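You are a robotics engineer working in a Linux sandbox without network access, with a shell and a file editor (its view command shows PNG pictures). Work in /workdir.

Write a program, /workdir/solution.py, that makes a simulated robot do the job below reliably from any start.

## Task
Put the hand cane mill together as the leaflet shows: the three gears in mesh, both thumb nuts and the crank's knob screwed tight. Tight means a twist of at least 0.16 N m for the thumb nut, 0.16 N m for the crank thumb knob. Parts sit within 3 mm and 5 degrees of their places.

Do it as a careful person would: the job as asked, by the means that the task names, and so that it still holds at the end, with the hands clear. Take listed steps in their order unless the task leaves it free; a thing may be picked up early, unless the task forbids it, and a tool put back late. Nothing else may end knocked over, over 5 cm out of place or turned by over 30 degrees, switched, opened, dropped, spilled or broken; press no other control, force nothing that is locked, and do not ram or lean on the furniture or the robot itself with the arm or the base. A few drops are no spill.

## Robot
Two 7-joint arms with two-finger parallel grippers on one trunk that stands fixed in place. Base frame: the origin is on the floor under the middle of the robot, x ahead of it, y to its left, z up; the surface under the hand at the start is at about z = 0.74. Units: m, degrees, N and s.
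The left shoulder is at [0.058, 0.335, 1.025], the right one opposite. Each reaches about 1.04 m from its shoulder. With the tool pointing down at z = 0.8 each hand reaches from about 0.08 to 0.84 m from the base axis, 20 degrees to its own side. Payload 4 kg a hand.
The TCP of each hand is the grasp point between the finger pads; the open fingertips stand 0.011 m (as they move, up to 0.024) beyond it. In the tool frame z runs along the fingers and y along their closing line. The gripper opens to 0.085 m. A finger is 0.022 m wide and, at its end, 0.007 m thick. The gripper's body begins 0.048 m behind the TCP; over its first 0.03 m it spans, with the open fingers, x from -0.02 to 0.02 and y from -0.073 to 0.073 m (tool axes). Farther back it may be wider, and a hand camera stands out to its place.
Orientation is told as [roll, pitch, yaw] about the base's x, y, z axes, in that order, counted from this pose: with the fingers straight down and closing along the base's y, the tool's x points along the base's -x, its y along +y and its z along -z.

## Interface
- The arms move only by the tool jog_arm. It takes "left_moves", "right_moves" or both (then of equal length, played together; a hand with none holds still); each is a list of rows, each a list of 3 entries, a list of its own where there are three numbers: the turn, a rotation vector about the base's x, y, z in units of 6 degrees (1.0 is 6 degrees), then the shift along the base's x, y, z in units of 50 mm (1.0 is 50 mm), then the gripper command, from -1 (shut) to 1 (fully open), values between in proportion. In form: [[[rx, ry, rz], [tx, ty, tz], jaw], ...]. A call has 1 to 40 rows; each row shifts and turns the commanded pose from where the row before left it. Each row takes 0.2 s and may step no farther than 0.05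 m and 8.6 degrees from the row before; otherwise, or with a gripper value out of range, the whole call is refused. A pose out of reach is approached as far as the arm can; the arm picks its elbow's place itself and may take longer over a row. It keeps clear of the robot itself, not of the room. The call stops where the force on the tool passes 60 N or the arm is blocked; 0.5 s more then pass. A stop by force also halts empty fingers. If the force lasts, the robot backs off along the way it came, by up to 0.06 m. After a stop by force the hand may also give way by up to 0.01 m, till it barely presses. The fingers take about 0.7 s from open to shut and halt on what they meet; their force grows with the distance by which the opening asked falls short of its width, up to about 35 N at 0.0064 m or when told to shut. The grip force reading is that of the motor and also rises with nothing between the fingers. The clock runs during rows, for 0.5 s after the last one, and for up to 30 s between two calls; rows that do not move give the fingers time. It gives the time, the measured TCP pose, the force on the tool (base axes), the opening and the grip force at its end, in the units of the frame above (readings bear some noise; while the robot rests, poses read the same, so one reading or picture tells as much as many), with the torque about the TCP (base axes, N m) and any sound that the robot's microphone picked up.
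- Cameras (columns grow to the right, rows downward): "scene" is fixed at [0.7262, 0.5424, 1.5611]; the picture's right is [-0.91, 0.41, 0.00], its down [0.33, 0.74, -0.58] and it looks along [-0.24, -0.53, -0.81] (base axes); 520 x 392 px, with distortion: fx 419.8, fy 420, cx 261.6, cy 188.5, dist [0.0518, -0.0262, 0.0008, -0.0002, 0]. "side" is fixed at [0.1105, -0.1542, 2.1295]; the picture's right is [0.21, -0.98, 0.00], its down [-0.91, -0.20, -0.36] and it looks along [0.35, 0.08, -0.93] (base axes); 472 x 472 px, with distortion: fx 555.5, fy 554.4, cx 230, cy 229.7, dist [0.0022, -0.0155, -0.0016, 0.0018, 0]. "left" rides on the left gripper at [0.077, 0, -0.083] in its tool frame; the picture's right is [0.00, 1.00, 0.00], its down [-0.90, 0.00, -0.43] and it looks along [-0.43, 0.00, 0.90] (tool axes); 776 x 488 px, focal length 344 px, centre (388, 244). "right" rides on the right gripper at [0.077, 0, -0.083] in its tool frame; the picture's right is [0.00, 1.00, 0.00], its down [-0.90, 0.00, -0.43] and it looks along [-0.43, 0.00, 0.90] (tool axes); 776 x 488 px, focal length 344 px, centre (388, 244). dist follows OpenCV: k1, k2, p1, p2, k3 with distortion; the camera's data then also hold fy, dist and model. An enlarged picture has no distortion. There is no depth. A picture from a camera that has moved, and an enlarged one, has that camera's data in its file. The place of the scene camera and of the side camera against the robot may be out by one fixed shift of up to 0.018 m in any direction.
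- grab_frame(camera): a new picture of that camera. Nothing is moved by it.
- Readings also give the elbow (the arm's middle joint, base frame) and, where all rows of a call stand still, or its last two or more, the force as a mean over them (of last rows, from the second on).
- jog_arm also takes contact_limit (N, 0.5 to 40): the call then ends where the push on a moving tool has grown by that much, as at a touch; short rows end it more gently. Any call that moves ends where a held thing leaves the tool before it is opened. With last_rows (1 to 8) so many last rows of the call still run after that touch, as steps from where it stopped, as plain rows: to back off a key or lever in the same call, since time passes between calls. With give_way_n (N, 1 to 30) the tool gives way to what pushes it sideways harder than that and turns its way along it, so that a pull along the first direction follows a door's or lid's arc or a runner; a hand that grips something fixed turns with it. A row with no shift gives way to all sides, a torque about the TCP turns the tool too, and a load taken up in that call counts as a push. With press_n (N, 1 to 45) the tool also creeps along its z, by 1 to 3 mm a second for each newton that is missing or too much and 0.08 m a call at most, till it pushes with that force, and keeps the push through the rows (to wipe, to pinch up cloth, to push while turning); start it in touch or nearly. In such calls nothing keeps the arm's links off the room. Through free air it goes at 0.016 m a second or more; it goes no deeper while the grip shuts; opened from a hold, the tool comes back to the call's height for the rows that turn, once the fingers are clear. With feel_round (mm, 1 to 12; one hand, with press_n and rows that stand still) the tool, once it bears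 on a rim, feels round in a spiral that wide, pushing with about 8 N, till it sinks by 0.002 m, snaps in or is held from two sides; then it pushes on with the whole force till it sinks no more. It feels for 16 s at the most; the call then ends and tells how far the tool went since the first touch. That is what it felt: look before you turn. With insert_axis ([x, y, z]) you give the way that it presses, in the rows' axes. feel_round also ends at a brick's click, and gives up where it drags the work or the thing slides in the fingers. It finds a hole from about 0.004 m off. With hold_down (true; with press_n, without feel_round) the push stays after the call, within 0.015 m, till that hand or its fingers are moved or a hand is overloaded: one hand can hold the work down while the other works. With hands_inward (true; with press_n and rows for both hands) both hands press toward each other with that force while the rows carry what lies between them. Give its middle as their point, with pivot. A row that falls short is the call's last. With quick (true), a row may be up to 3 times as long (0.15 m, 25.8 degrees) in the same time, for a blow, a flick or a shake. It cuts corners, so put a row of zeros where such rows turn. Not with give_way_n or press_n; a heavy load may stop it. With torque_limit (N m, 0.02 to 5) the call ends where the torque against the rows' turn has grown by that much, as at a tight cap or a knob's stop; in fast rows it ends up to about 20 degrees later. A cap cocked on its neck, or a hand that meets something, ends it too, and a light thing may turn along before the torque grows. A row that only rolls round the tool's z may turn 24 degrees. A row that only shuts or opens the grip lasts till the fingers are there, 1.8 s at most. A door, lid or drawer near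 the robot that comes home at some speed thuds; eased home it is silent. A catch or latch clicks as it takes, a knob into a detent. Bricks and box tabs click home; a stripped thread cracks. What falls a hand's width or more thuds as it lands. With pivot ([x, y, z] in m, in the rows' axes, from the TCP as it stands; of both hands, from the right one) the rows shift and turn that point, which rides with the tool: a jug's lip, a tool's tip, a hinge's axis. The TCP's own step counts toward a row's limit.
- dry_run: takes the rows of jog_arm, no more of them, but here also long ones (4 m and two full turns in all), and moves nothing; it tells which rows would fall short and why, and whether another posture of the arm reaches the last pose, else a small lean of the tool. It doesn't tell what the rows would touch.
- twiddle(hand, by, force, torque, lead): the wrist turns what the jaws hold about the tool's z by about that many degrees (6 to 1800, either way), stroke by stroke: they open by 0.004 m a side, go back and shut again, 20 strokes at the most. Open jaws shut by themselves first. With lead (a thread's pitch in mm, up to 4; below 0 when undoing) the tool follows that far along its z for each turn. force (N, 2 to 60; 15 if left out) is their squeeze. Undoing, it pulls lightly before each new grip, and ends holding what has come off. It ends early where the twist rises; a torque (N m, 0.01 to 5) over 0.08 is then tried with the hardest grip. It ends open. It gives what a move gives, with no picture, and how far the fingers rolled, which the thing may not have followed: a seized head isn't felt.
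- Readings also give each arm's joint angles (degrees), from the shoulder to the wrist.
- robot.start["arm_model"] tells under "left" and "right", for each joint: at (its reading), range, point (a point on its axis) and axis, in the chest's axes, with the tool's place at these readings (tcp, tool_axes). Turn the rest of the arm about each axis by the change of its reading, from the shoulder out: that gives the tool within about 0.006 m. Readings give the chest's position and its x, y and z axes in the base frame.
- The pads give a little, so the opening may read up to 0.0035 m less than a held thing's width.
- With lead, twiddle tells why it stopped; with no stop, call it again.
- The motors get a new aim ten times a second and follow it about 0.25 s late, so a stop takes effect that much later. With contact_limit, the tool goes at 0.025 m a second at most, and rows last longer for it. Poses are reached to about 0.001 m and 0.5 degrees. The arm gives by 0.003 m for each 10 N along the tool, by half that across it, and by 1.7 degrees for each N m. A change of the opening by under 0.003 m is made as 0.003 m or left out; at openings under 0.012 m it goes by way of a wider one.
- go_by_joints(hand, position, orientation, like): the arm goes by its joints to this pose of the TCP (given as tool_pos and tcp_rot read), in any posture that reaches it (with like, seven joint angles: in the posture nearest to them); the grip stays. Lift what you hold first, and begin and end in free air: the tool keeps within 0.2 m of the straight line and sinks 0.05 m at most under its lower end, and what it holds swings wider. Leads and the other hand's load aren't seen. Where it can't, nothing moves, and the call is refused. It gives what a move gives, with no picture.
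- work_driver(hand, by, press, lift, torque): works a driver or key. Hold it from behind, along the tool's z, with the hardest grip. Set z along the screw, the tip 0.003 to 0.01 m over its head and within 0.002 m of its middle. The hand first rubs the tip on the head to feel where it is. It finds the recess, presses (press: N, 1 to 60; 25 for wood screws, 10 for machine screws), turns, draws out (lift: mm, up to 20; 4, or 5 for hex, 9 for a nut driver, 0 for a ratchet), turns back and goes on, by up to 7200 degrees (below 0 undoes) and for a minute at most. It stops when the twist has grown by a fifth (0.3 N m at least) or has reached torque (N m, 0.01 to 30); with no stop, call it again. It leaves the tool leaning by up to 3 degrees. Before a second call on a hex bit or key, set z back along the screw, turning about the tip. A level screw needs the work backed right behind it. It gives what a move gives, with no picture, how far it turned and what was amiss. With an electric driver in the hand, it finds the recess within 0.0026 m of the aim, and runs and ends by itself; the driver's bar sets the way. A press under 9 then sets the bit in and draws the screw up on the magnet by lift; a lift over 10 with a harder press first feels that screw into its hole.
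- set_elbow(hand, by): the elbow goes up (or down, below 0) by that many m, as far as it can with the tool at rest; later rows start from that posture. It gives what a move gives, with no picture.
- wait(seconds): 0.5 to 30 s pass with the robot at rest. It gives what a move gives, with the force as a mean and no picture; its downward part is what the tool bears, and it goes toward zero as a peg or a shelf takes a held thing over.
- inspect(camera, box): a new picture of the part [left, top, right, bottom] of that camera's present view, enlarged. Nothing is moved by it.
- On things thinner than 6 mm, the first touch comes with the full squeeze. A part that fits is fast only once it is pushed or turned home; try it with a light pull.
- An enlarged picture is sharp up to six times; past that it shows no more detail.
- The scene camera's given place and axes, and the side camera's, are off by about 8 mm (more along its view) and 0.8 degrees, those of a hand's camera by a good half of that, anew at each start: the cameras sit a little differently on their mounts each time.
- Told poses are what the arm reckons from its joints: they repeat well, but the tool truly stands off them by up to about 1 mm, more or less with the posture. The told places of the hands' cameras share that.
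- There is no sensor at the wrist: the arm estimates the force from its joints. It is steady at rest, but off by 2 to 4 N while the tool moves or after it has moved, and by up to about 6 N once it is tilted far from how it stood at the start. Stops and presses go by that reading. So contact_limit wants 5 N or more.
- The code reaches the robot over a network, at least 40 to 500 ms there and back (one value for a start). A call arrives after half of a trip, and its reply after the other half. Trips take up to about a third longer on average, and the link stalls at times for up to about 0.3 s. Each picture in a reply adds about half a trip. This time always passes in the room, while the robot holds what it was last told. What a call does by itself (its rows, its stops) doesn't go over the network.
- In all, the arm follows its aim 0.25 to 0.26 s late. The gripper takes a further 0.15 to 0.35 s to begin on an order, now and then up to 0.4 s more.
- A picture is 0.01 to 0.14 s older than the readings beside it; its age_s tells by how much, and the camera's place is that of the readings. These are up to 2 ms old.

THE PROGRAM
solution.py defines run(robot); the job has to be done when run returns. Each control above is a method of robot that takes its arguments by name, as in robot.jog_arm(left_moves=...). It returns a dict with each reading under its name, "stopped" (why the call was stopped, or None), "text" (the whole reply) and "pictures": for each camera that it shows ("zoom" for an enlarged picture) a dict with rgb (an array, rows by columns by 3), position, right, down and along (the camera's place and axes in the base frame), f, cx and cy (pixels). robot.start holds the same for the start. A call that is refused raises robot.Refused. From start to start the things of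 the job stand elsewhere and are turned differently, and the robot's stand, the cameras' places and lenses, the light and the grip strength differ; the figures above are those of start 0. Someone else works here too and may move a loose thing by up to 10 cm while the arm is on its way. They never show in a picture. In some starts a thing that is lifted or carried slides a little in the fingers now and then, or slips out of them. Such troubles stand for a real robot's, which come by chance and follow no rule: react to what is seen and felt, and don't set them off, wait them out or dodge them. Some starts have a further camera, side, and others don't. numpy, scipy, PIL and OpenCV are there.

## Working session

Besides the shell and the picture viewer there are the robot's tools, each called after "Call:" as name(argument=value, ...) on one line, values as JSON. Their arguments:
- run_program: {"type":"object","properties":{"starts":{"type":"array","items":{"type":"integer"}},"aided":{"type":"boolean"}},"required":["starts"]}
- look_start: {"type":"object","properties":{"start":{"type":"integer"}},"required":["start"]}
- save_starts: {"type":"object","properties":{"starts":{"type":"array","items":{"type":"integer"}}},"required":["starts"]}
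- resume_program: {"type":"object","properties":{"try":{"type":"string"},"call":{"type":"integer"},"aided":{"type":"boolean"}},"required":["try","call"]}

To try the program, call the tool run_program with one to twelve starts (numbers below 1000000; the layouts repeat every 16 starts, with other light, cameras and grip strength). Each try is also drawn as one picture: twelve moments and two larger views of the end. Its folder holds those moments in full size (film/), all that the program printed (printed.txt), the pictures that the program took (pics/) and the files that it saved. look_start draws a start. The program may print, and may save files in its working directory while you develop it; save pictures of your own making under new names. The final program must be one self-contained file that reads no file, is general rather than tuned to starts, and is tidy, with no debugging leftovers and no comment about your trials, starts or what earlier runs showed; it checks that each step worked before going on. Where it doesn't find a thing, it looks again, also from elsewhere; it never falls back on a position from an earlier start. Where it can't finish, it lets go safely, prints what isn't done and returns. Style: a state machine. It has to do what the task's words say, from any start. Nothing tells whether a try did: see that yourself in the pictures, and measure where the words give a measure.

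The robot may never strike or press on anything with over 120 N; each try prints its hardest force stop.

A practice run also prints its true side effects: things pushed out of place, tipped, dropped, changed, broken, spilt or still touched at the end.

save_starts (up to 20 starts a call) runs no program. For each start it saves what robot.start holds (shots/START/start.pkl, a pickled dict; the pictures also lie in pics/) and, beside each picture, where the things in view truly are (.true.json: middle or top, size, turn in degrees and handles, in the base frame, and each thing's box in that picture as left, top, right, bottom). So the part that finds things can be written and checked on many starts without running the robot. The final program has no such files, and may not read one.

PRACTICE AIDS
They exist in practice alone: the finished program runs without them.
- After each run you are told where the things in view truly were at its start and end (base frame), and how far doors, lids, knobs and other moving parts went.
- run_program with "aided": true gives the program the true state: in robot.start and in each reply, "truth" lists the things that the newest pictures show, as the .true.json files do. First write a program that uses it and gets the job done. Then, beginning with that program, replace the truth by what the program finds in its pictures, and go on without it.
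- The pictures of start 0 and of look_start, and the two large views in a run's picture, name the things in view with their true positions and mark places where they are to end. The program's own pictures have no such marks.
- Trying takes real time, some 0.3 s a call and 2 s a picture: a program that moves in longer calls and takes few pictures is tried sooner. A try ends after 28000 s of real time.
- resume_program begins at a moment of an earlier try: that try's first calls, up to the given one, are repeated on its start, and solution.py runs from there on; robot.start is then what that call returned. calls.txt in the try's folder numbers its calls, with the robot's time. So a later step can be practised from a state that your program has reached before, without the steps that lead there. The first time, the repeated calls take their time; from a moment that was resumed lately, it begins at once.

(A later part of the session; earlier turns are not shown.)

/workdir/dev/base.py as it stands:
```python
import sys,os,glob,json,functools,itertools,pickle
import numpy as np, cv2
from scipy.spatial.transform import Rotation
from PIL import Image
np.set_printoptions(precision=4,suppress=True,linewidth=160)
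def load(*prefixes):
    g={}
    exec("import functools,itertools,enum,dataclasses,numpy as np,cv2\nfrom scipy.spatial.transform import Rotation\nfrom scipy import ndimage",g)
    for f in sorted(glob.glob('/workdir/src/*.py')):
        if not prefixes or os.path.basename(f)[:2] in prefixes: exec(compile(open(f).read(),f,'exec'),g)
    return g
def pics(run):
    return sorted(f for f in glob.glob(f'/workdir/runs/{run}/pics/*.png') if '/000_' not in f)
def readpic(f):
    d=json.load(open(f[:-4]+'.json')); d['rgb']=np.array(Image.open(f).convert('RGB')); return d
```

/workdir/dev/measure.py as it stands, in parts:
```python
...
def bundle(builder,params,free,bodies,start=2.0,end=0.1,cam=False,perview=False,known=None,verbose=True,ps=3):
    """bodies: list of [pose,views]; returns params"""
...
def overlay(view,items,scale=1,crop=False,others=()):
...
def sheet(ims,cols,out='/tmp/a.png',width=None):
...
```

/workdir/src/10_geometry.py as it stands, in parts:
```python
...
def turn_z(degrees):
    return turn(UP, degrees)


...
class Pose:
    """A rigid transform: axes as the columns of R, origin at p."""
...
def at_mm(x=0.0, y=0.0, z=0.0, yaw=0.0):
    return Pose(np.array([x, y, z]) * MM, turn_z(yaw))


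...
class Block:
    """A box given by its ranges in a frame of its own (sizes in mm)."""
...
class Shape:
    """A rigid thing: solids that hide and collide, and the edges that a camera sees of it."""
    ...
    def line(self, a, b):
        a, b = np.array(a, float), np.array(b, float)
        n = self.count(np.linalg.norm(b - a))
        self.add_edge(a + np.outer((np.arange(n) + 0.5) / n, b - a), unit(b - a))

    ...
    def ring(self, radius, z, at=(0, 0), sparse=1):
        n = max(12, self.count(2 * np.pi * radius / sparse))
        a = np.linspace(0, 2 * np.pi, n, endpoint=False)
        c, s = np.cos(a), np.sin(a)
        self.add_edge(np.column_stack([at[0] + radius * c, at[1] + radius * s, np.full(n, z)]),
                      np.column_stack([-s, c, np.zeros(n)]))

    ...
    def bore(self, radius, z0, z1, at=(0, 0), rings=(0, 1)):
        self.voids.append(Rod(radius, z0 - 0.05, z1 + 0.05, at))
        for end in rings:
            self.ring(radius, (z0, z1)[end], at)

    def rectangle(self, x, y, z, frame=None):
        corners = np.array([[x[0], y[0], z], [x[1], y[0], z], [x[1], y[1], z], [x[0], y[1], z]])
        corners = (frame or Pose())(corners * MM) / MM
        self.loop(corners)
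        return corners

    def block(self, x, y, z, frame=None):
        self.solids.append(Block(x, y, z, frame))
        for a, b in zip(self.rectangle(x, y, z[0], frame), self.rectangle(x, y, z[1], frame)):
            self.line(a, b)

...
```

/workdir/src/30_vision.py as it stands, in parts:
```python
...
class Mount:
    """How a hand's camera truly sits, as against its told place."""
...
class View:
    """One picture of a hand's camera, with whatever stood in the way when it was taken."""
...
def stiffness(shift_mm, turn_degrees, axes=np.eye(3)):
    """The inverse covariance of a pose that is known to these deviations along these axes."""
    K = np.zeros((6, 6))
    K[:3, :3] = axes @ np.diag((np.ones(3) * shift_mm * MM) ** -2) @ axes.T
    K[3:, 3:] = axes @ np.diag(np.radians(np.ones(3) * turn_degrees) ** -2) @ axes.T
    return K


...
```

View /tmp/a.png

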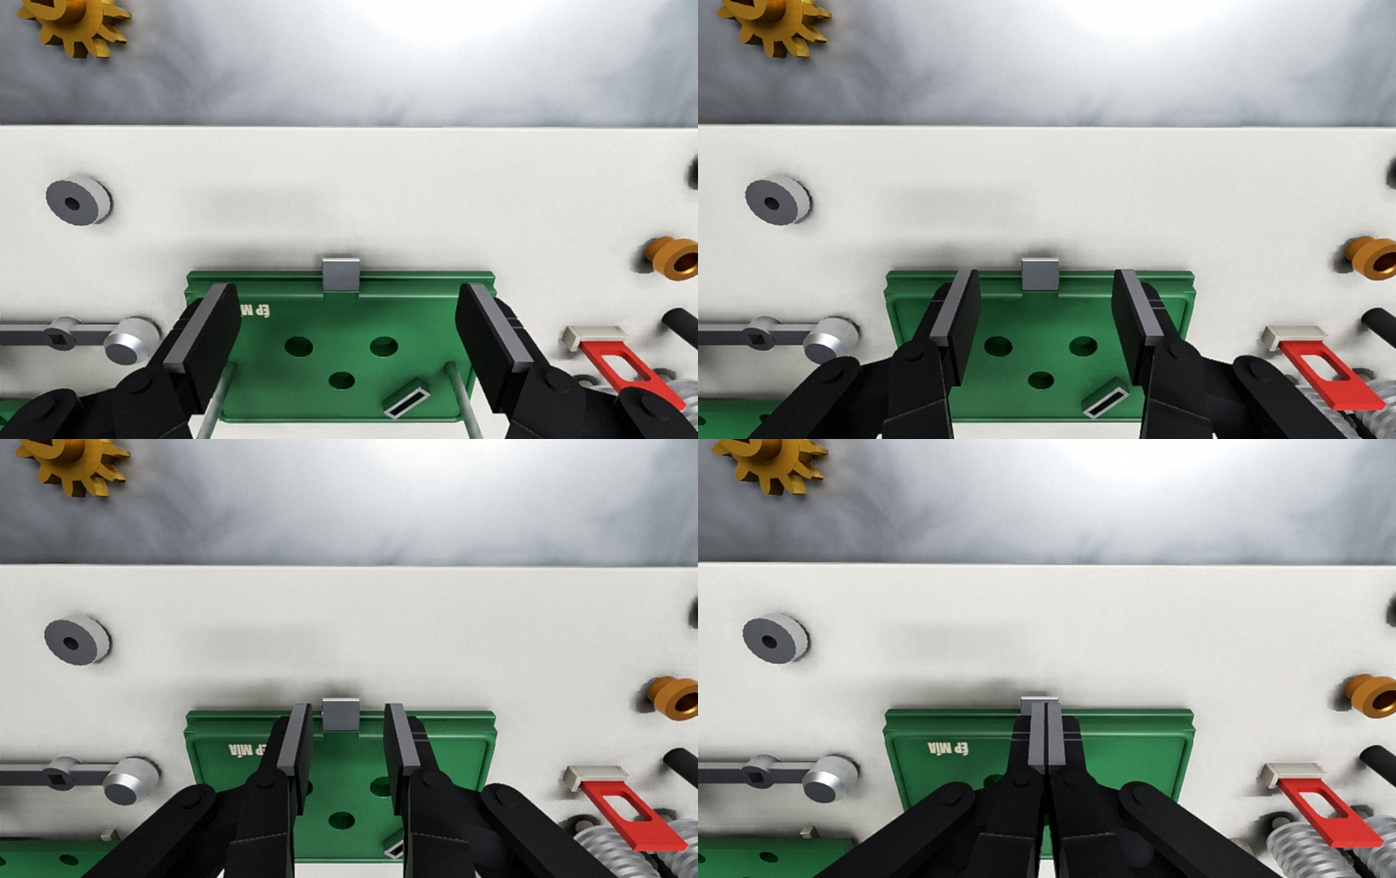

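Call:
run_program(starts=[1,2,3,7,9,11,12,13,14,6], aided=true)

```text
start 1: the program ran to its end; ended at 51 s after 48 calls; force stops 0; side effects: none; picture: runs/005_start1/film.png
truly, at the start (base frame, m): bronze bush middle [0.626, 0.191, 0.758], turned 8.0 degrees; long roller middle [0.888, 0.269, 0.807], turned 136.0 degrees; brass gear middle [0.433, -0.317, 0.751], turned 162.0 degrees; bronze bush middle [0.542, 0.147, 0.75], turned -164.0 degrees; short roller middle [0.722, 0.138, 0.803], turned -106.0 degrees; brass gear middle [0.605, -0.369, 0.759], turned 55.0 degrees; bronze bush middle [0.52, -0.091, 0.75], turned -15.0 degrees; short roller middle [0.84, 0.012, 0.803], turned 93.0 degrees; brass gear middle [0.676, -0.516, 0.759], turned 7.0 degrees; cane guide middle [0.718, 0.07, 0.779], turned -90.0 degrees; mill bridge middle [0.818, -0.395, 0.761], turned -90.0 degrees; spacer sleeve middle [0.738, 0.262, 0.783], turned -73.0 degrees; spacer sleeve middle [0.696, 0.248, 0.783], turned -4.0 degrees; mill crank middle [0.707, -0.329, 0.776], turned -77.0 degrees; thumb nut middle [0.445, -0.241, 0.747], turned 63.0 degrees; thumb nut middle [0.547, 0.0, 0.749], turned -172.0 degrees
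truly, at the end (base frame, m): bronze bush middle [0.626, 0.191, 0.758], turned 8.0 degrees; long roller middle [0.888, 0.269, 0.807], turned 136.0 degrees; brass gear middle [0.433, -0.317, 0.751], turned 162.0 degrees; bronze bush middle [0.542, 0.147, 0.75], turned -164.0 degrees; short roller middle [0.722, 0.138, 0.803], turned -106.0 degrees; brass gear middle [0.605, -0.369, 0.759], turned 55.0 degrees; bronze bush middle [0.52, -0.091, 0.75], turned -15.0 degrees; short roller middle [0.84, 0.012, 0.803], turned 93.0 degrees; brass gear middle [0.676, -0.516, 0.759], turned 7.0 degrees; cane guide middle [0.718, 0.07, 0.779], turned -90.0 degrees; mill bridge middle [0.818, -0.395, 0.761], turned -90.0 degrees; spacer sleeve middle [0.738, 0.262, 0.783], turned -73.0 degrees; spacer sleeve middle [0.696, 0.248, 0.783], turned -4.0 degrees; mill crank middle [0.707, -0.329, 0.776], turned -77.0 degrees; thumb nut middle [0.445, -0.241, 0.747], turned 63.0 degrees; thumb nut middle [0.547, 0.0, 0.749], turned -172.0 degrees
6 base left [ 0.617 -0.13   0.94 ] err 0.0265

start 2: the program ran to its end; ended at 65 s after 52 calls; force stops 0; side effects: none; picture: runs/005_start2/film.png
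truly, at the start (base frame, m): bronze bush middle [0.442, 0.18, 0.75], turned 113.0 degrees; long roller middle [0.601, 0.083, 0.77], turned 99.0 degrees; brass gear middle [0.388, -0.333, 0.751], turned 14.0 degrees; bronze bush middle [0.357, 0.081, 0.75], turned 107.0 degrees; short roller middle [0.674, 0.198, 0.803], turned -90.0 degrees; brass gear middle [0.489, -0.451, 0.759], turned 162.0 degrees; bronze bush middle [0.488, 0.006, 0.758], turned -136.0 degrees; short roller middle [0.745, -0.234, 0.803], turned -138.0 degrees; brass gear middle [0.545, -0.546, 0.759], turned -95.0 degrees; cane guide middle [0.618, 0.02, 0.779], turned -90.0 degrees; mill bridge middle [0.718, -0.445, 0.761], turned -90.0 degrees; spacer sleeve middle [0.58, 0.207, 0.783], turned 155.0 degrees; spacer sleeve middle [0.628, 0.209, 0.783], turned -71.0 degrees; mill crank middle [0.613, -0.399, 0.776], turned -90.0 degrees; thumb nut middle [0.441, -0.111, 0.747], turned -96.0 degrees; thumb nut middle [0.438, -0.187, 0.747], turned -140.0 degrees
truly, at the end (base frame, m): bronze bush middle [0.442, 0.18, 0.75], turned 113.0 degrees; long roller middle [0.601, 0.083, 0.77], turned 99.0 degrees; brass gear middle [0.388, -0.333, 0.751], turned 14.0 degrees; bronze bush middle [0.357, 0.081, 0.75], turned 107.0 degrees; short roller middle [0.674, 0.198, 0.803], turned -90.0 degrees; brass gear middle [0.489, -0.451, 0.759], turned 162.0 degrees; bronze bush middle [0.488, 0.006, 0.758], turned -136.0 degrees; short roller middle [0.745, -0.234, 0.803], turned -138.0 degrees; brass gear middle [0.545, -0.546, 0.759], turned -95.0 degrees; cane guide middle [0.618, 0.02, 0.779], turned -90.0 degrees; mill bridge middle [0.718, -0.445, 0.761], turned -90.0 degrees; spacer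 sleeve middle [0.58, 0.207, 0.783], turned 155.0 degrees; spacer sleeve middle [0.628, 0.209, 0.783], turned -71.0 degrees; mill crank middle [0.613, -0.399, 0.776], turned -90.0 degrees; thumb nut middle [0.441, -0.111, 0.747], turned -96.0 degrees; thumb nut middle [0.438, -0.187, 0.747], turned -140.0 degrees

start 3: the program ran to its end; ended at 81 s after 52 calls; force stops 0; side effects: none; picture: runs/005_start3/film.png
truly, at the start (base frame, m): bronze bush middle [0.528, 0.177, 0.758], turned 101.0 degrees; long roller middle [0.85, 0.159, 0.807], turned -122.0 degrees; brass gear middle [0.43, -0.041, 0.751], turned -25.0 degrees; bronze bush middle [0.402, 0.164, 0.75], turned 120.0 degrees; short roller middle [0.686, 0.245, 0.803], turned 2.0 degrees; brass gear middle [0.544, -0.363, 0.759], turned 171.0 degrees; bronze bush middle [0.439, 0.043, 0.75], turned -139.0 degrees; short roller middle [0.679, 0.131, 0.77], turned -156.0 degrees; brass gear middle [0.535, -0.457, 0.759], turned -99.0 degrees; cane guide middle [0.618, 0.07, 0.779], turned -90.0 degrees; mill bridge middle [0.718, -0.395, 0.761], turned -90.0 degrees; spacer sleeve middle [0.761, 0.141, 0.783], turned 152.0 degrees; spacer sleeve middle [0.64, 0.159, 0.783], turned 146.0 degrees; mill crank middle [0.593, -0.271, 0.776], turned -176.0 degrees; thumb nut middle [0.548, 0.04, 0.755], turned -35.0 degrees; thumb nut middle [0.447, -0.164, 0.749], turned -150.0 degrees
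truly, at the end (base frame, m): bronze bush middle [0.528, 0.177, 0.758], turned 101.0 degrees; long roller middle [0.85, 0.159, 0.807], turned -122.0 degrees; brass gear middle [0.43, -0.041, 0.751], turned -25.0 degrees; bronze bush middle [0.402, 0.164, 0.75], turned 120.0 degrees; short roller middle [0.686, 0.245, 0.803], turned 2.0 degrees; brass gear middle [0.544, -0.363, 0.759], turned 171.0 degrees; bronze bush middle [0.439, 0.043, 0.75], turned -139.0 degrees; short roller middle [0.679, 0.131, 0.77], turned -156.0 degrees; brass gear middle [0.535, -0.457, 0.759], turned -99.0 degrees; cane guide middle [0.618, 0.07, 0.779], turned -90.0 degrees; mill bridge middle [0.718, -0.395, 0.761], turned -90.0 degrees; spacer sleeve middle [0.761, 0.141, 0.783], turned 152.0 degrees; spacer sleeve middle [0.64, 0.159, 0.783], turned 146.0 degrees; mill crank middle [0.593, -0.271, 0.776], turned -176.0 degrees; thumb nut middle [0.548, 0.04, 0.755], turned -35.0 degrees; thumb nut middle [0.447, -0.164, 0.749], turned -150.0 degrees

start 7: the program ran to its end; ended at 91 s after 52 calls; force stops 0; side effects: none; picture: runs/005_start7/film.png
truly, at the start (base frame, m): bronze bush middle [0.476, 0.082, 0.758], turned 33.0 degrees; long roller middle [0.67, 0.137, 0.807], turned 121.0 degrees; brass gear middle [0.438, -0.404, 0.755], turned 140.0 degrees; bronze bush middle [0.503, -0.011, 0.758], turned 87.0 degrees; short roller middle [0.742, 0.201, 0.762], turned 180.0 degrees; brass gear middle [0.56, -0.627, 0.759], turned 40.0 degrees; bronze bush middle [0.474, -0.061, 0.758], turned -133.0 degrees; short roller middle [0.745, -0.07, 0.803], turned -165.0 degrees; brass gear middle [0.373, -0.545, 0.751], turned -74.0 degrees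; cane guide middle [0.618, -0.08, 0.779], turned -90.0 degrees; mill bridge middle [0.718, -0.545, 0.761], turned -90.0 degrees; spacer sleeve middle [0.7, 0.006, 0.783], turned 126.0 degrees; spacer sleeve middle [0.635, -0.033, 0.783], turned -79.0 degrees; mill crank middle [0.613, -0.499, 0.776], turned -90.0 degrees; thumb nut middle [0.468, -0.282, 0.755], turned -14.0 degrees; thumb nut middle [0.394, -0.168, 0.747], turned 82.0 degrees
truly, at the end (base frame, m): bronze bush middle [0.476, 0.082, 0.758], turned 33.0 degrees; long roller middle [0.67, 0.137, 0.807], turned 121.0 degrees; brass gear middle [0.438, -0.404, 0.755], turned 140.0 degrees; bronze bush middle [0.503, -0.011, 0.758], turned 87.0 degrees; short roller middle [0.742, 0.201, 0.762], turned 180.0 degrees; brass gear middle [0.56, -0.627, 0.759], turned 40.0 degrees; bronze bush middle [0.474, -0.061, 0.758], turned -133.0 degrees; short roller middle [0.745, -0.07, 0.803], turned -165.0 degrees; brass gear middle [0.373, -0.545, 0.751], turned -74.0 degrees; cane guide middle [0.618, -0.08, 0.779], turned -90.0 degrees; mill bridge middle [0.718, -0.545, 0.761], turned -90.0 degrees; spacer sleeve middle [0.7, 0.006, 0.783], turned 126.0 degrees; spacer sleeve middle [0.635, -0.033, 0.783], turned -79.0 degrees; mill crank middle [0.613, -0.499, 0.776], turned -90.0 degrees; thumb nut middle [0.468, -0.282, 0.755], turned -14.0 degrees; thumb nut middle [0.394, -0.168, 0.747], turned 82.0 degrees

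start 9: the program ran to its end; ended at 67 s after 52 calls; force stops 0; side effects: none; picture: runs/005_start9/film.png
truly, at the start (base frame, m): bronze bush middle [0.534, 0.086, 0.758], turned -1.0 degrees; long roller middle [0.794, 0.207, 0.807], turned 34.0 degrees; brass gear middle [0.446, -0.229, 0.756], turned -114.0 degrees; bronze bush middle [0.468, 0.131, 0.758], turned 50.0 degrees; short roller middle [0.583, 0.299, 0.762], turned -179.0 degrees; brass gear middle [0.443, -0.424, 0.756], turned -11.0 degrees; bronze bush middle [0.495, -0.013, 0.758], turned 78.0 degrees; short roller middle [0.666, -0.013, 0.803], turned 111.0 degrees; brass gear middle [0.513, -0.531, 0.759], turned -90.0 degrees; cane guide middle [0.618, 0.02, 0.779], turned -90.0 degrees; mill bridge middle [0.718, -0.445, 0.761], turned -90.0 degrees; spacer sleeve middle [0.642, 0.24, 0.775], turned -148.0 degrees; spacer sleeve middle [0.768, 0.116, 0.783], turned -166.0 degrees; mill crank middle [0.613, -0.399, 0.776], turned -90.0 degrees; thumb nut middle [0.439, -0.008, 0.747], turned -59.0 degrees; thumb nut middle [0.452, -0.089, 0.752], turned 131.0 degrees
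truly, at the end (base frame, m): bronze bush middle [0.534, 0.086, 0.758], turned -1.0 degrees; long roller middle [0.794, 0.207, 0.807], turned 34.0 degrees; brass gear middle [0.446, -0.229, 0.756], turned -114.0 degrees; bronze bush middle [0.468, 0.131, 0.758], turned 50.0 degrees; short roller middle [0.583, 0.299, 0.762], turned -179.0 degrees; brass gear middle [0.443, -0.424, 0.756], turned -11.0 degrees; bronze bush middle [0.495, -0.013, 0.758], turned 78.0 degrees; short roller middle [0.666, -0.013, 0.803], turned 111.0 degrees; brass gear middle [0.513, -0.531, 0.759], turned -90.0 degrees; cane guide middle [0.618, 0.02, 0.779], turned -90.0 degrees; mill bridge middle [0.718, -0.445, 0.761], turned -90.0 degrees; spacer sleeve middle [0.642, 0.24, 0.775], turned -148.0 degrees; spacer sleeve middle [0.768, 0.116, 0.783], turned -166.0 degrees; mill crank middle [0.613, -0.399, 0.776], turned -90.0 degrees; thumb nut middle [0.439, -0.008, 0.747], turned -59.0 degrees; thumb nut middle [0.452, -0.089, 0.752], turned 131.0 degrees

start 11: the program ran to its end; ended at 62 s after 52 calls; force stops 0; side effects: none; picture: runs/005_start11/film.png
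truly, at the start (base frame, m): bronze bush middle [0.46, 0.197, 0.758], turned 11.0 degrees; long roller middle [0.717, 0.125, 0.815], turned 105.0 degrees; brass gear middle [0.537, -0.344, 0.759], turned 115.0 degrees; bronze bush middle [0.541, 0.211, 0.758], turned 27.0 degrees; short roller middle [0.731, 0.277, 0.762], turned -7.0 degrees; brass gear middle [0.447, -0.442, 0.757], turned 39.0 degrees; bronze bush middle [0.448, -0.145, 0.752], turned 112.0 degrees; short roller middle [0.744, -0.049, 0.803], turned -25.0 degrees; brass gear middle [0.534, -0.459, 0.759], turned -161.0 degrees; cane guide middle [0.618, 0.02, 0.779], turned -90.0 degrees; mill bridge middle [0.718, -0.445, 0.761], turned -90.0 degrees; spacer sleeve middle [0.62, 0.199, 0.783], turned -93.0 degrees; spacer sleeve middle [0.721, 0.053, 0.783], turned -109.0 degrees; mill crank middle [0.613, -0.399, 0.776], turned -90.0 degrees; thumb nut middle [0.531, 0.001, 0.755], turned 5.0 degrees; thumb nut middle [0.464, -0.09, 0.755], turned 72.0 degrees
truly, at the end (base frame, m): bronze bush middle [0.46, 0.197, 0.758], turned 11.0 degrees; long roller middle [0.717, 0.125, 0.815], turned 105.0 degrees; brass gear middle [0.537, -0.344, 0.759], turned 115.0 degrees; bronze bush middle [0.541, 0.211, 0.758], turned 27.0 degrees; short roller middle [0.731, 0.277, 0.762], turned -7.0 degrees; brass gear middle [0.447, -0.442, 0.757], turned 39.0 degrees; bronze bush middle [0.448, -0.145, 0.752], turned 112.0 degrees; short roller middle [0.744, -0.049, 0.803], turned -25.0 degrees; brass gear middle [0.534, -0.459, 0.759], turned -161.0 degrees; cane guide middle [0.618, 0.02, 0.779], turned -90.0 degrees; mill bridge middle [0.718, -0.445, 0.761], turned -90.0 degrees; spacer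 sleeve middle [0.62, 0.199, 0.783], turned -93.0 degrees; spacer sleeve middle [0.721, 0.053, 0.783], turned -109.0 degrees; mill crank middle [0.613, -0.399, 0.776], turned -90.0 degrees; thumb nut middle [0.531, 0.001, 0.755], turned 5.0 degrees; thumb nut middle [0.464, -0.09, 0.755], turned 72.0 degrees

start 12: the program ran to its end; ended at 78 s after 52 calls; force stops 0; side effects: none; picture: runs/005_start12/film.png
truly, at the start (base frame, m): bronze bush middle [0.514, 0.195, 0.758], turned 87.0 degrees; long roller middle [0.723, 0.088, 0.815], turned -172.0 degrees; brass gear middle [0.504, -0.267, 0.758], turned -96.0 degrees; bronze bush middle [0.591, 0.238, 0.752], turned 129.0 degrees; short roller middle [0.731, 0.156, 0.803], turned 85.0 degrees; brass gear middle [0.556, -0.464, 0.759], turned 15.0 degrees; bronze bush middle [0.464, -0.004, 0.75], turned -15.0 degrees; short roller middle [0.793, -0.044, 0.803], turned 160.0 degrees; brass gear middle [0.463, -0.434, 0.751], turned 97.0 degrees; cane guide middle [0.668, 0.02, 0.779], turned -90.0 degrees; mill bridge middle [0.768, -0.445, 0.761], turned -90.0 degrees; spacer sleeve middle [0.843, 0.206, 0.775], turned -159.0 degrees; spacer sleeve middle [0.641, 0.206, 0.783], turned 135.0 degrees; mill crank middle [0.663, -0.399, 0.776], turned -90.0 degrees; thumb nut middle [0.524, -0.1, 0.755], turned 50.0 degrees; thumb nut middle [0.438, -0.335, 0.747], turned -75.0 degrees
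truly, at the end (base frame, m): bronze bush middle [0.514, 0.195, 0.758], turned 87.0 degrees; long roller middle [0.723, 0.088, 0.815], turned -172.0 degrees; brass gear middle [0.504, -0.267, 0.758], turned -96.0 degrees; bronze bush middle [0.591, 0.238, 0.752], turned 129.0 degrees; short roller middle [0.731, 0.156, 0.803], turned 85.0 degrees; brass gear middle [0.556, -0.464, 0.759], turned 15.0 degrees; bronze bush middle [0.464, -0.004, 0.75], turned -15.0 degrees; short roller middle [0.793, -0.044, 0.803], turned 160.0 degrees; brass gear middle [0.463, -0.434, 0.751], turned 97.0 degrees; cane guide middle [0.668, 0.02, 0.779], turned -90.0 degrees; mill bridge middle [0.768, -0.445, 0.761], turned -90.0 degrees; spacer sleeve middle [0.843, 0.206, 0.775], turned -159.0 degrees; spacer sleeve middle [0.641, 0.206, 0.783], turned 135.0 degrees; mill crank middle [0.663, -0.399, 0.776], turned -90.0 degrees; thumb nut middle [0.524, -0.1, 0.755], turned 50.0 degrees; thumb nut middle [0.438, -0.335, 0.747], turned -75.0 degrees

start 13: the program ran to its end; ended at 72 s after 56 calls; force stops 0; side effects: none; picture: runs/005_start13/film.png
truly, at the start (base frame, m): bronze bush middle [0.443, 0.241, 0.75], turned -89.0 degrees; long roller middle [0.868, 0.093, 0.762], turned 90.0 degrees; brass gear middle [0.426, -0.253, 0.751], turned 151.0 degrees; bronze bush middle [0.446, 0.093, 0.75], turned 111.0 degrees; short roller middle [0.669, 0.204, 0.803], turned 43.0 degrees; brass gear middle [0.466, -0.448, 0.759], turned -67.0 degrees; bronze bush middle [0.552, 0.028, 0.758], turned -146.0 degrees; short roller middle [0.832, -0.047, 0.762], turned 22.0 degrees; brass gear middle [0.538, -0.533, 0.759], turned 78.0 degrees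; cane guide middle [0.618, 0.02, 0.779], turned -90.0 degrees; mill bridge middle [0.718, -0.445, 0.761], turned -90.0 degrees; spacer sleeve middle [0.792, 0.232, 0.775], turned 14.0 degrees; spacer sleeve middle [0.764, 0.151, 0.783], turned -148.0 degrees; mill crank middle [0.632, -0.393, 0.776], turned -94.0 degrees; thumb nut middle [0.5, -0.051, 0.755], turned 56.0 degrees; thumb nut middle [0.549, -0.348, 0.755], turned -65.0 degrees
truly, at the end (base frame, m): bronze bush middle [0.443, 0.241, 0.75], turned -89.0 degrees; long roller middle [0.868, 0.093, 0.762], turned 90.0 degrees; brass gear middle [0.426, -0.253, 0.751], turned 151.0 degrees; bronze bush middle [0.446, 0.093, 0.75], turned 111.0 degrees; short roller middle [0.669, 0.204, 0.803], turned 43.0 degrees; brass gear middle [0.466, -0.448, 0.759], turned -67.0 degrees; bronze bush middle [0.552, 0.028, 0.758], turned -146.0 degrees; short roller middle [0.832, -0.047, 0.762], turned 22.0 degrees; brass gear middle [0.538, -0.533, 0.759], turned 78.0 degrees; cane guide middle [0.618, 0.02, 0.779], turned -90.0 degrees; mill bridge middle [0.718, -0.445, 0.761], turned -90.0 degrees; spacer sleeve middle [0.792, 0.232, 0.775], turned 14.0 degrees; spacer sleeve middle [0.764, 0.151, 0.783], turned -148.0 degrees; mill crank middle [0.632, -0.393, 0.776], turned -94.0 degrees; thumb nut middle [0.5, -0.051, 0.755], turned 56.0 degrees; thumb nut middle [0.549, -0.348, 0.755], turned -65.0 degrees
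8 long roller left [0.816 0.093 0.919] err 0.0704
9 long roller left [0.794 0.041 0.9  ] err 0.0378
10 short roller left [ 0.78  -0.047  0.919] err 0.1142
11 short roller left [ 0.758 -0.099  0.9  ] err 0.1549

start 14: the program ran to its end; ended at 68 s after 56 calls; force stops 0; side effects: none; picture: runs/005_start14/film.png
truly, at the start (base frame, m): bronze bush middle [0.409, 0.205, 0.75], turned 130.0 degrees; long roller middle [0.622, 0.213, 0.77], turned 68.0 degrees; brass gear middle [0.45, -0.204, 0.757], turned 162.0 degrees; bronze bush middle [0.366, 0.095, 0.75], turned 113.0 degrees; short roller middle [0.793, 0.12, 0.795], turned -118.0 degrees; brass gear middle [0.505, -0.515, 0.759], turned -95.0 degrees; bronze bush middle [0.505, 0.022, 0.758], turned -57.0 degrees; short roller middle [0.754, -0.022, 0.803], turned -177.0 degrees; brass gear middle [0.34, -0.429, 0.751], turned -103.0 degrees; cane guide middle [0.618, 0.02, 0.779], turned -90.0 degrees; mill bridge middle [0.718, -0.445, 0.761], turned -90.0 degrees; spacer sleeve middle [0.56, 0.269, 0.748], turned -84.0 degrees; spacer sleeve middle [0.656, 0.104, 0.783], turned -36.0 degrees; mill crank middle [0.613, -0.399, 0.776], turned -90.0 degrees; thumb nut middle [0.573, 0.038, 0.755], turned -150.0 degrees; thumb nut middle [0.496, -0.134, 0.755], turned -64.0 degrees
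truly, at the end (base frame, m): bronze bush middle [0.409, 0.205, 0.75], turned 130.0 degrees; long roller middle [0.622, 0.213, 0.77], turned 68.0 degrees; brass gear middle [0.45, -0.204, 0.757], turned 162.0 degrees; bronze bush middle [0.366, 0.095, 0.75], turned 113.0 degrees; short roller middle [0.793, 0.12, 0.795], turned -118.0 degrees; brass gear middle [0.505, -0.515, 0.759], turned -95.0 degrees; bronze bush middle [0.505, 0.022, 0.758], turned -57.0 degrees; short roller middle [0.754, -0.022, 0.803], turned -177.0 degrees; brass gear middle [0.34, -0.429, 0.751], turned -103.0 degrees; cane guide middle [0.618, 0.02, 0.779], turned -90.0 degrees; mill bridge middle [0.718, -0.445, 0.761], turned -90.0 degrees; spacer sleeve middle [0.56, 0.269, 0.748], turned -84.0 degrees; spacer sleeve middle [0.656, 0.104, 0.783], turned -36.0 degrees; mill crank middle [0.613, -0.399, 0.776], turned -90.0 degrees; thumb nut middle [0.573, 0.038, 0.755], turned -150.0 degrees; thumb nut middle [0.496, -0.134, 0.755], turned -64.0 degrees

start 6: the program ran to its end; ended at 58 s after 48 calls; force stops 0; side effects: none; picture: runs/005_start6/film.png
truly, at the start (base frame, m): bronze bush middle [0.369, 0.107, 0.75], turned -141.0 degrees; long roller middle [0.759, 0.239, 0.807], turned -100.0 degrees; brass gear middle [0.451, -0.359, 0.757], turned 24.0 degrees; bronze bush middle [0.484, 0.116, 0.758], turned -177.0 degrees; short roller middle [0.591, 0.11, 0.803], turned 142.0 degrees; brass gear middle [0.513, -0.443, 0.759], turned -90.0 degrees; bronze bush middle [0.396, 0.023, 0.75], turned 35.0 degrees; short roller middle [0.751, 0.037, 0.803], turned -101.0 degrees; brass gear middle [0.539, -0.554, 0.759], turned -119.0 degrees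; cane guide middle [0.618, 0.02, 0.779], turned -90.0 degrees; mill bridge middle [0.718, -0.445, 0.761], turned -90.0 degrees; spacer sleeve middle [0.726, 0.12, 0.783], turned -106.0 degrees; spacer sleeve middle [0.649, 0.216, 0.783], turned 65.0 degrees; mill crank middle [0.613, -0.399, 0.776], turned -90.0 degrees; thumb nut middle [0.424, -0.134, 0.747], turned -77.0 degrees; thumb nut middle [0.661, 0.057, 0.755], turned 171.0 degrees
truly, at the end (base frame, m): bronze bush middle [0.369, 0.107, 0.75], turned -141.0 degrees; long roller middle [0.759, 0.239, 0.807], turned -100.0 degrees; brass gear middle [0.451, -0.359, 0.757], turned 24.0 degrees; bronze bush middle [0.484, 0.116, 0.758], turned -177.0 degrees; short roller middle [0.591, 0.11, 0.803], turned 142.0 degrees; brass gear middle [0.513, -0.443, 0.759], turned -90.0 degrees; bronze bush middle [0.396, 0.023, 0.75], turned 35.0 degrees; short roller middle [0.751, 0.037, 0.803], turned -101.0 degrees; brass gear middle [0.539, -0.554, 0.759], turned -119.0 degrees; cane guide middle [0.618, 0.02, 0.779], turned -90.0 degrees; mill bridge middle [0.718, -0.445, 0.761], turned -90.0 degrees; spacer sleeve middle [0.726, 0.12, 0.783], turned -106.0 degrees; spacer sleeve middle [0.649, 0.216, 0.783], turned 65.0 degrees; mill crank middle [0.613, -0.399, 0.776], turned -90.0 degrees; thumb nut middle [0.424, -0.134, 0.747], turned -77.0 degrees; thumb nut middle [0.661, 0.057, 0.755], turned 171.0 degrees
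```

```bash
cd /workdir
ls runs/005_start13; cd dev; python3 - <<'EOF'
from measure import *
g=lambda r,k: readpic(pics(r)[k])['rgb']
sheet([g('005_start13',16),g('005_start13',24),g('005_start2',22),g('005_start3',22),g('005_start14',23),g('005_start11',22)],2,width=1500)
EOF
```

```text
calls.txt
film
film.png
pics
printed.txt
solution.py
truth.pkl
```

View /tmp/a.png

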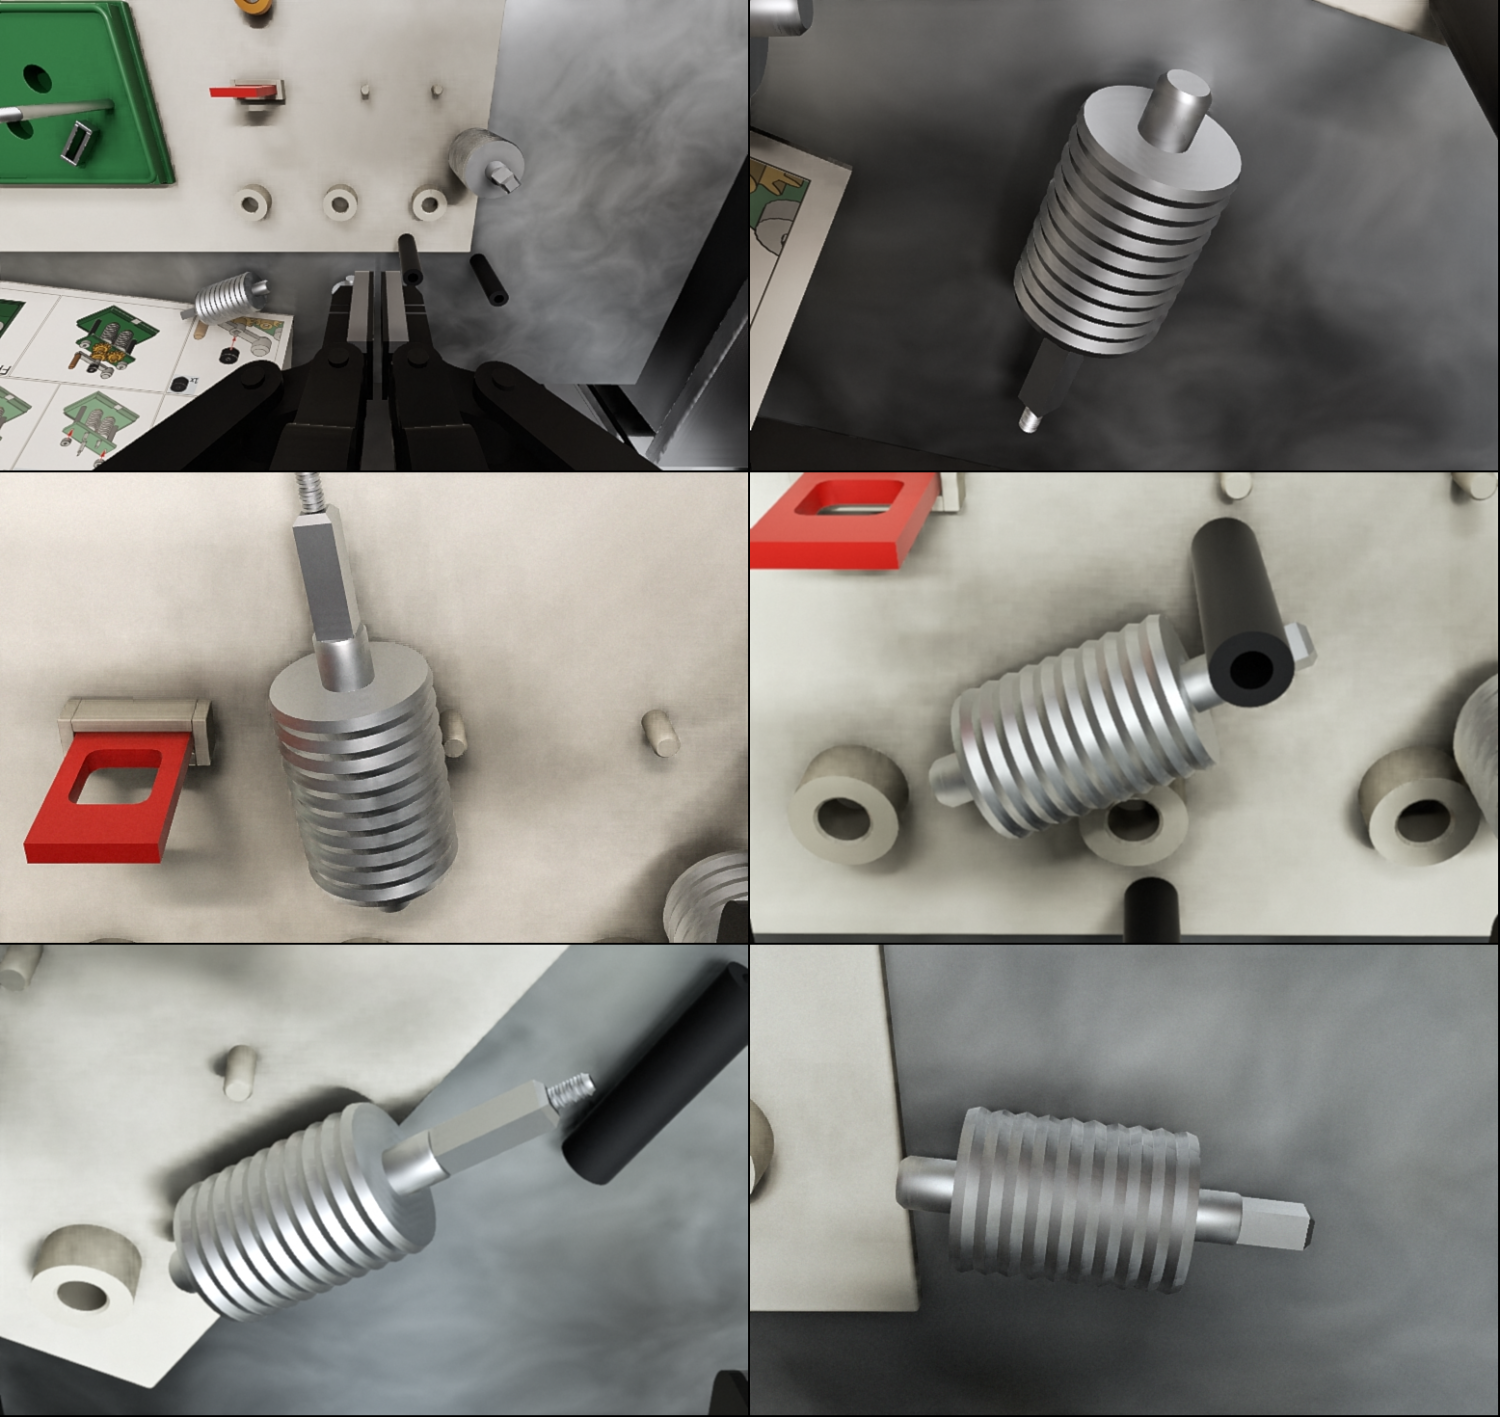

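```bash
cd /workdir/dev; cat > m_parts.py <<'EOF'
from measure import *
import inspect
def defaults(f): return {k:v.default for k,v in inspect.signature(f).parameters.items()}
def bush(R=14,r=10,h=20,z=12,b=7.3,c=8.3,cz=1,lc=1):
    s=Shape(1); s.rod(R,z,h); s.rod(r,lc,z,rings=(0,)); s.bore(b,0,h-cz,rings=(1,)); s.bore(c,h-cz,h,rings=(1,)); return s
def gear(R=27,root=19,t=10,hub=11,h=22,sq=5.4,w0=2.7,w1=2.3,r1=23.5,w2=1.0):
    s=Shape(1.0); s.rod(hub,t,h); s.solids.append(Rod(root,0,t))
    s.rectangle((-sq,sq),(-sq,sq),h)
    r0=np.sqrt(root**2-w0**2)
    for k in range(12):
        fr=at_mm(yaw=30*k); s.solids.append(Block((r0-1,R-0.5),(-1.2,1.2),(0,t),fr)); s.solids.append(Block((r0-1,r1),(-w1,w1),(0,t),fr))
        for z in (0,t):
            pts=[np.array(p) for p in [(r0,-w0,z),(r1,-w1,z),(R,-w2,z),(R,w2,z),(r1,w1,z),(r0,w0,z)]]
            pts=[fr.R@p for p in pts]+[turn_z(30*k+30)@pts[0]]
            for a,b in zip(pts,pts[1:]): s.line(a,b)
    return s
def nut(R=14.8,h=14,b=4.3):
    s=Shape(1); s.rod(R,0,h); s.bore(b,0,h); return s
def knob(R=15.7,h=20,z=6,r=9,b=3.3):
    s=Shape(1); s.rod(R,z,h); s.rod(r,0,z,rings=(0,)); s.bore(b,0,h); return s
def sleeve(R=9,h=70,b=4.5):
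    s=Shape(1); s.rod(R,0,h); s.bore(b,0,h); return s
def roller(j=7,ce=5.6,cz=2,z0=16,z1=76,R=22,v=20.3,g0=19,gp=6,zj=88,sq=5,zs=107,top=110,tq=3.5,long=0,th=3,tt=134,vo=3,Re=22):
    s=Shape(1.2); s.rod(j,cz,z0); s.ring(ce,0); s.solids.append(Rod(ce,0,cz)); s.solids.append(Rod(v,z0,z1))
    s.ring(Re,z0); s.ring(Re,z1)
    for k in range(10):
        s.ring(R,g0+gp*k,sparse=2); s.solids.append(Rod(R-0.3,g0+gp*k-.3,g0+gp*k+.3))
        if k<9: s.ring(v,g0+gp*k+vo,sparse=2)
    s.rod(j,z1,zj); s.block((-sq,sq),(-sq,sq),(zj,zs)); s.rectangle((-tq,tq),(-tq,tq),top); s.solids.append(Block((-tq,tq),(-tq,tq),(zs,top)))
    if long: s.rod(th,top,tt,rings=(1,))
    return s
def bridge(L=98,W=29,t=10,fx=-18.23,fy=31.49,rx=18,hr=7.7,sy=83.5,sr=4.7,sx=0):
    s=Shape(1.5); s.block((-W,W),(-L,L),(0,t))
    for at in ((fx,fy),(fx,-fy),(rx,0)): s.bore(hr,0,t,at)
    for y in (-sy,sy): s.bore(sr,0,t,(sx,y))
    return s
def guide(W=16,T=3,h=62,w=10.5,a=22,b=46):
    s=Shape(1); s.block((-W,W),(-T,T),(0,h)); s.voids.append(Block((-w,w),(-T-.1,T+.1),(a,b)))
    for y in (-T,T):
        for x in (-w,w): s.line((x,y,a+4),(x,y,b-4))
        for z in (a,b): s.line((-w+4,y,z),(w-4,y,z))
    return s
def crank(hub=11,hh=12,sq=5.4,W=8,z0=1,z1=9,end=-83,hx=-75,hr=9,ht=56,hc=6.5,hz=52,cx=55,cr=15.5,c1=18,c2=24,ct=11,c0=3):
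    s=Shape(1.2); s.rod(hub,0,hh); s.rectangle((-sq,sq),(-sq,sq),hh); s.solids.append(Block((-W,W),(end,cx),(z0,z1)))
    for x in (-W,W):
        for z in (z0,z1): s.line((x,end,z),(x,-10,z)); s.line((x,10,z),(x,cx-14,z))
    s.rod(hr,z1+4,hz,(0,hx),rings=()); s.ring(hc,ht,(0,hx)); s.rod(cr,c0,c1,(0,cx)); s.ring(ct,c2,(0,cx)); s.solids.append(Rod(ct,c1,c2,(0,cx)))
    return s
if __name__=='__main__':
    mr=Mount(); mr.error=Pose(np.array([-1.2,0.8,4.4])*MM,Rotation.from_rotvec([.38,-.67,-.1],degrees=True).as_matrix()); ml=Mount()
    P=pics('003_start0'); V=[View(readpic(f),mr if k<14 else ml) for k,f in enumerate(P)]
    ims=[]
    def go(b,free,pose,ks,p={},start=2.5,known=None,show=(0,1)):
        print('==',b.__name__)
        p={**defaults(b),**p}; B=[[pose,[V[k] for k in ks]]]
        bundle(b,p,[],B,start=start,end=0.5,perview=True,verbose=False,known=known)
        p=bundle(b,p,free.split(),B,start=1.2,end=0.08,perview=True,known=known)
        for k in show: ims.append(overlay(B[0][1][k],[(b(**p),B[0][0])],1,True))
    K=stiffness(3,(0.3,0.3,10))
    go(gear,'root t hub h sq w0 w1 r1 w2',Pose([.446,-.266,.74],turn_z(167)),[4,5],known=K)
    go(nut,'h b',Pose([.551,-.291,.748]),[6,7],known=K)
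    go(bridge,'W t fx fy rx hr sy sr sx',Pose([.768,-.395,.756]),[10,11],known=K,show=())
    go(crank,'hub hh sq W z0 z1 end hx hr ht hc cx cr c1 c2 ct c0',Pose([.663,-.341,.748]),[8,9],known=K)
    sheet(ims,2,width=1300)
EOF
python3 m_parts.py
```

```text
== gear
root=19.00(0.03) t=9.78(0.04) hub=11.04(0.02) h=22.04(0.05) sq=5.29(0.02) w0=2.71(0.03) w1=2.27(0.03) r1=23.71(0.12) w2=0.93(0.03)
support [0.71 0.77]
pose [ 446.8951 -268.6157  741.0426] yaw 166.77 tilt 0.18
== nut
h=12.64(0.04) b=4.31(0.01)
support [0.55 0.55]
pose [ 551.1961 -292.9416  751.3792] yaw -0.46 tilt 0.38
== bridge
W=28.95(0.04) t=9.85(0.05) fx=-17.96(0.06) fy=31.02(0.05) rx=17.96(0.09) hr=7.70(0.03) sy=82.05(0.07) sr=4.68(0.05) sx=0.00(0.08)
support [0.86 0.87]
pose [ 767.4756 -397.2088  758.3   ] yaw 0.01 tilt 0.32
== crank
hub=12.05(0.06) hh=12.19(0.17) sq=5.27(0.05) W=7.92(0.03) z0=1.75(0.17) z1=10.65(0.16) end=-83.00(3.00) hx=-72.62(0.20) hr=9.03(0.04) ht=56.74(0.24) hc=7.08(0.06) cx=57.42(0.16) cr=15.57(0.05) c1=21.33(0.19) c2=26.38(0.19) ct=11.05(0.05) c0=6.09(0.19)
support [0.72 0.81]
pose [ 663.7882 -347.117   748.5131] yaw 0.16 tilt 0.40
```

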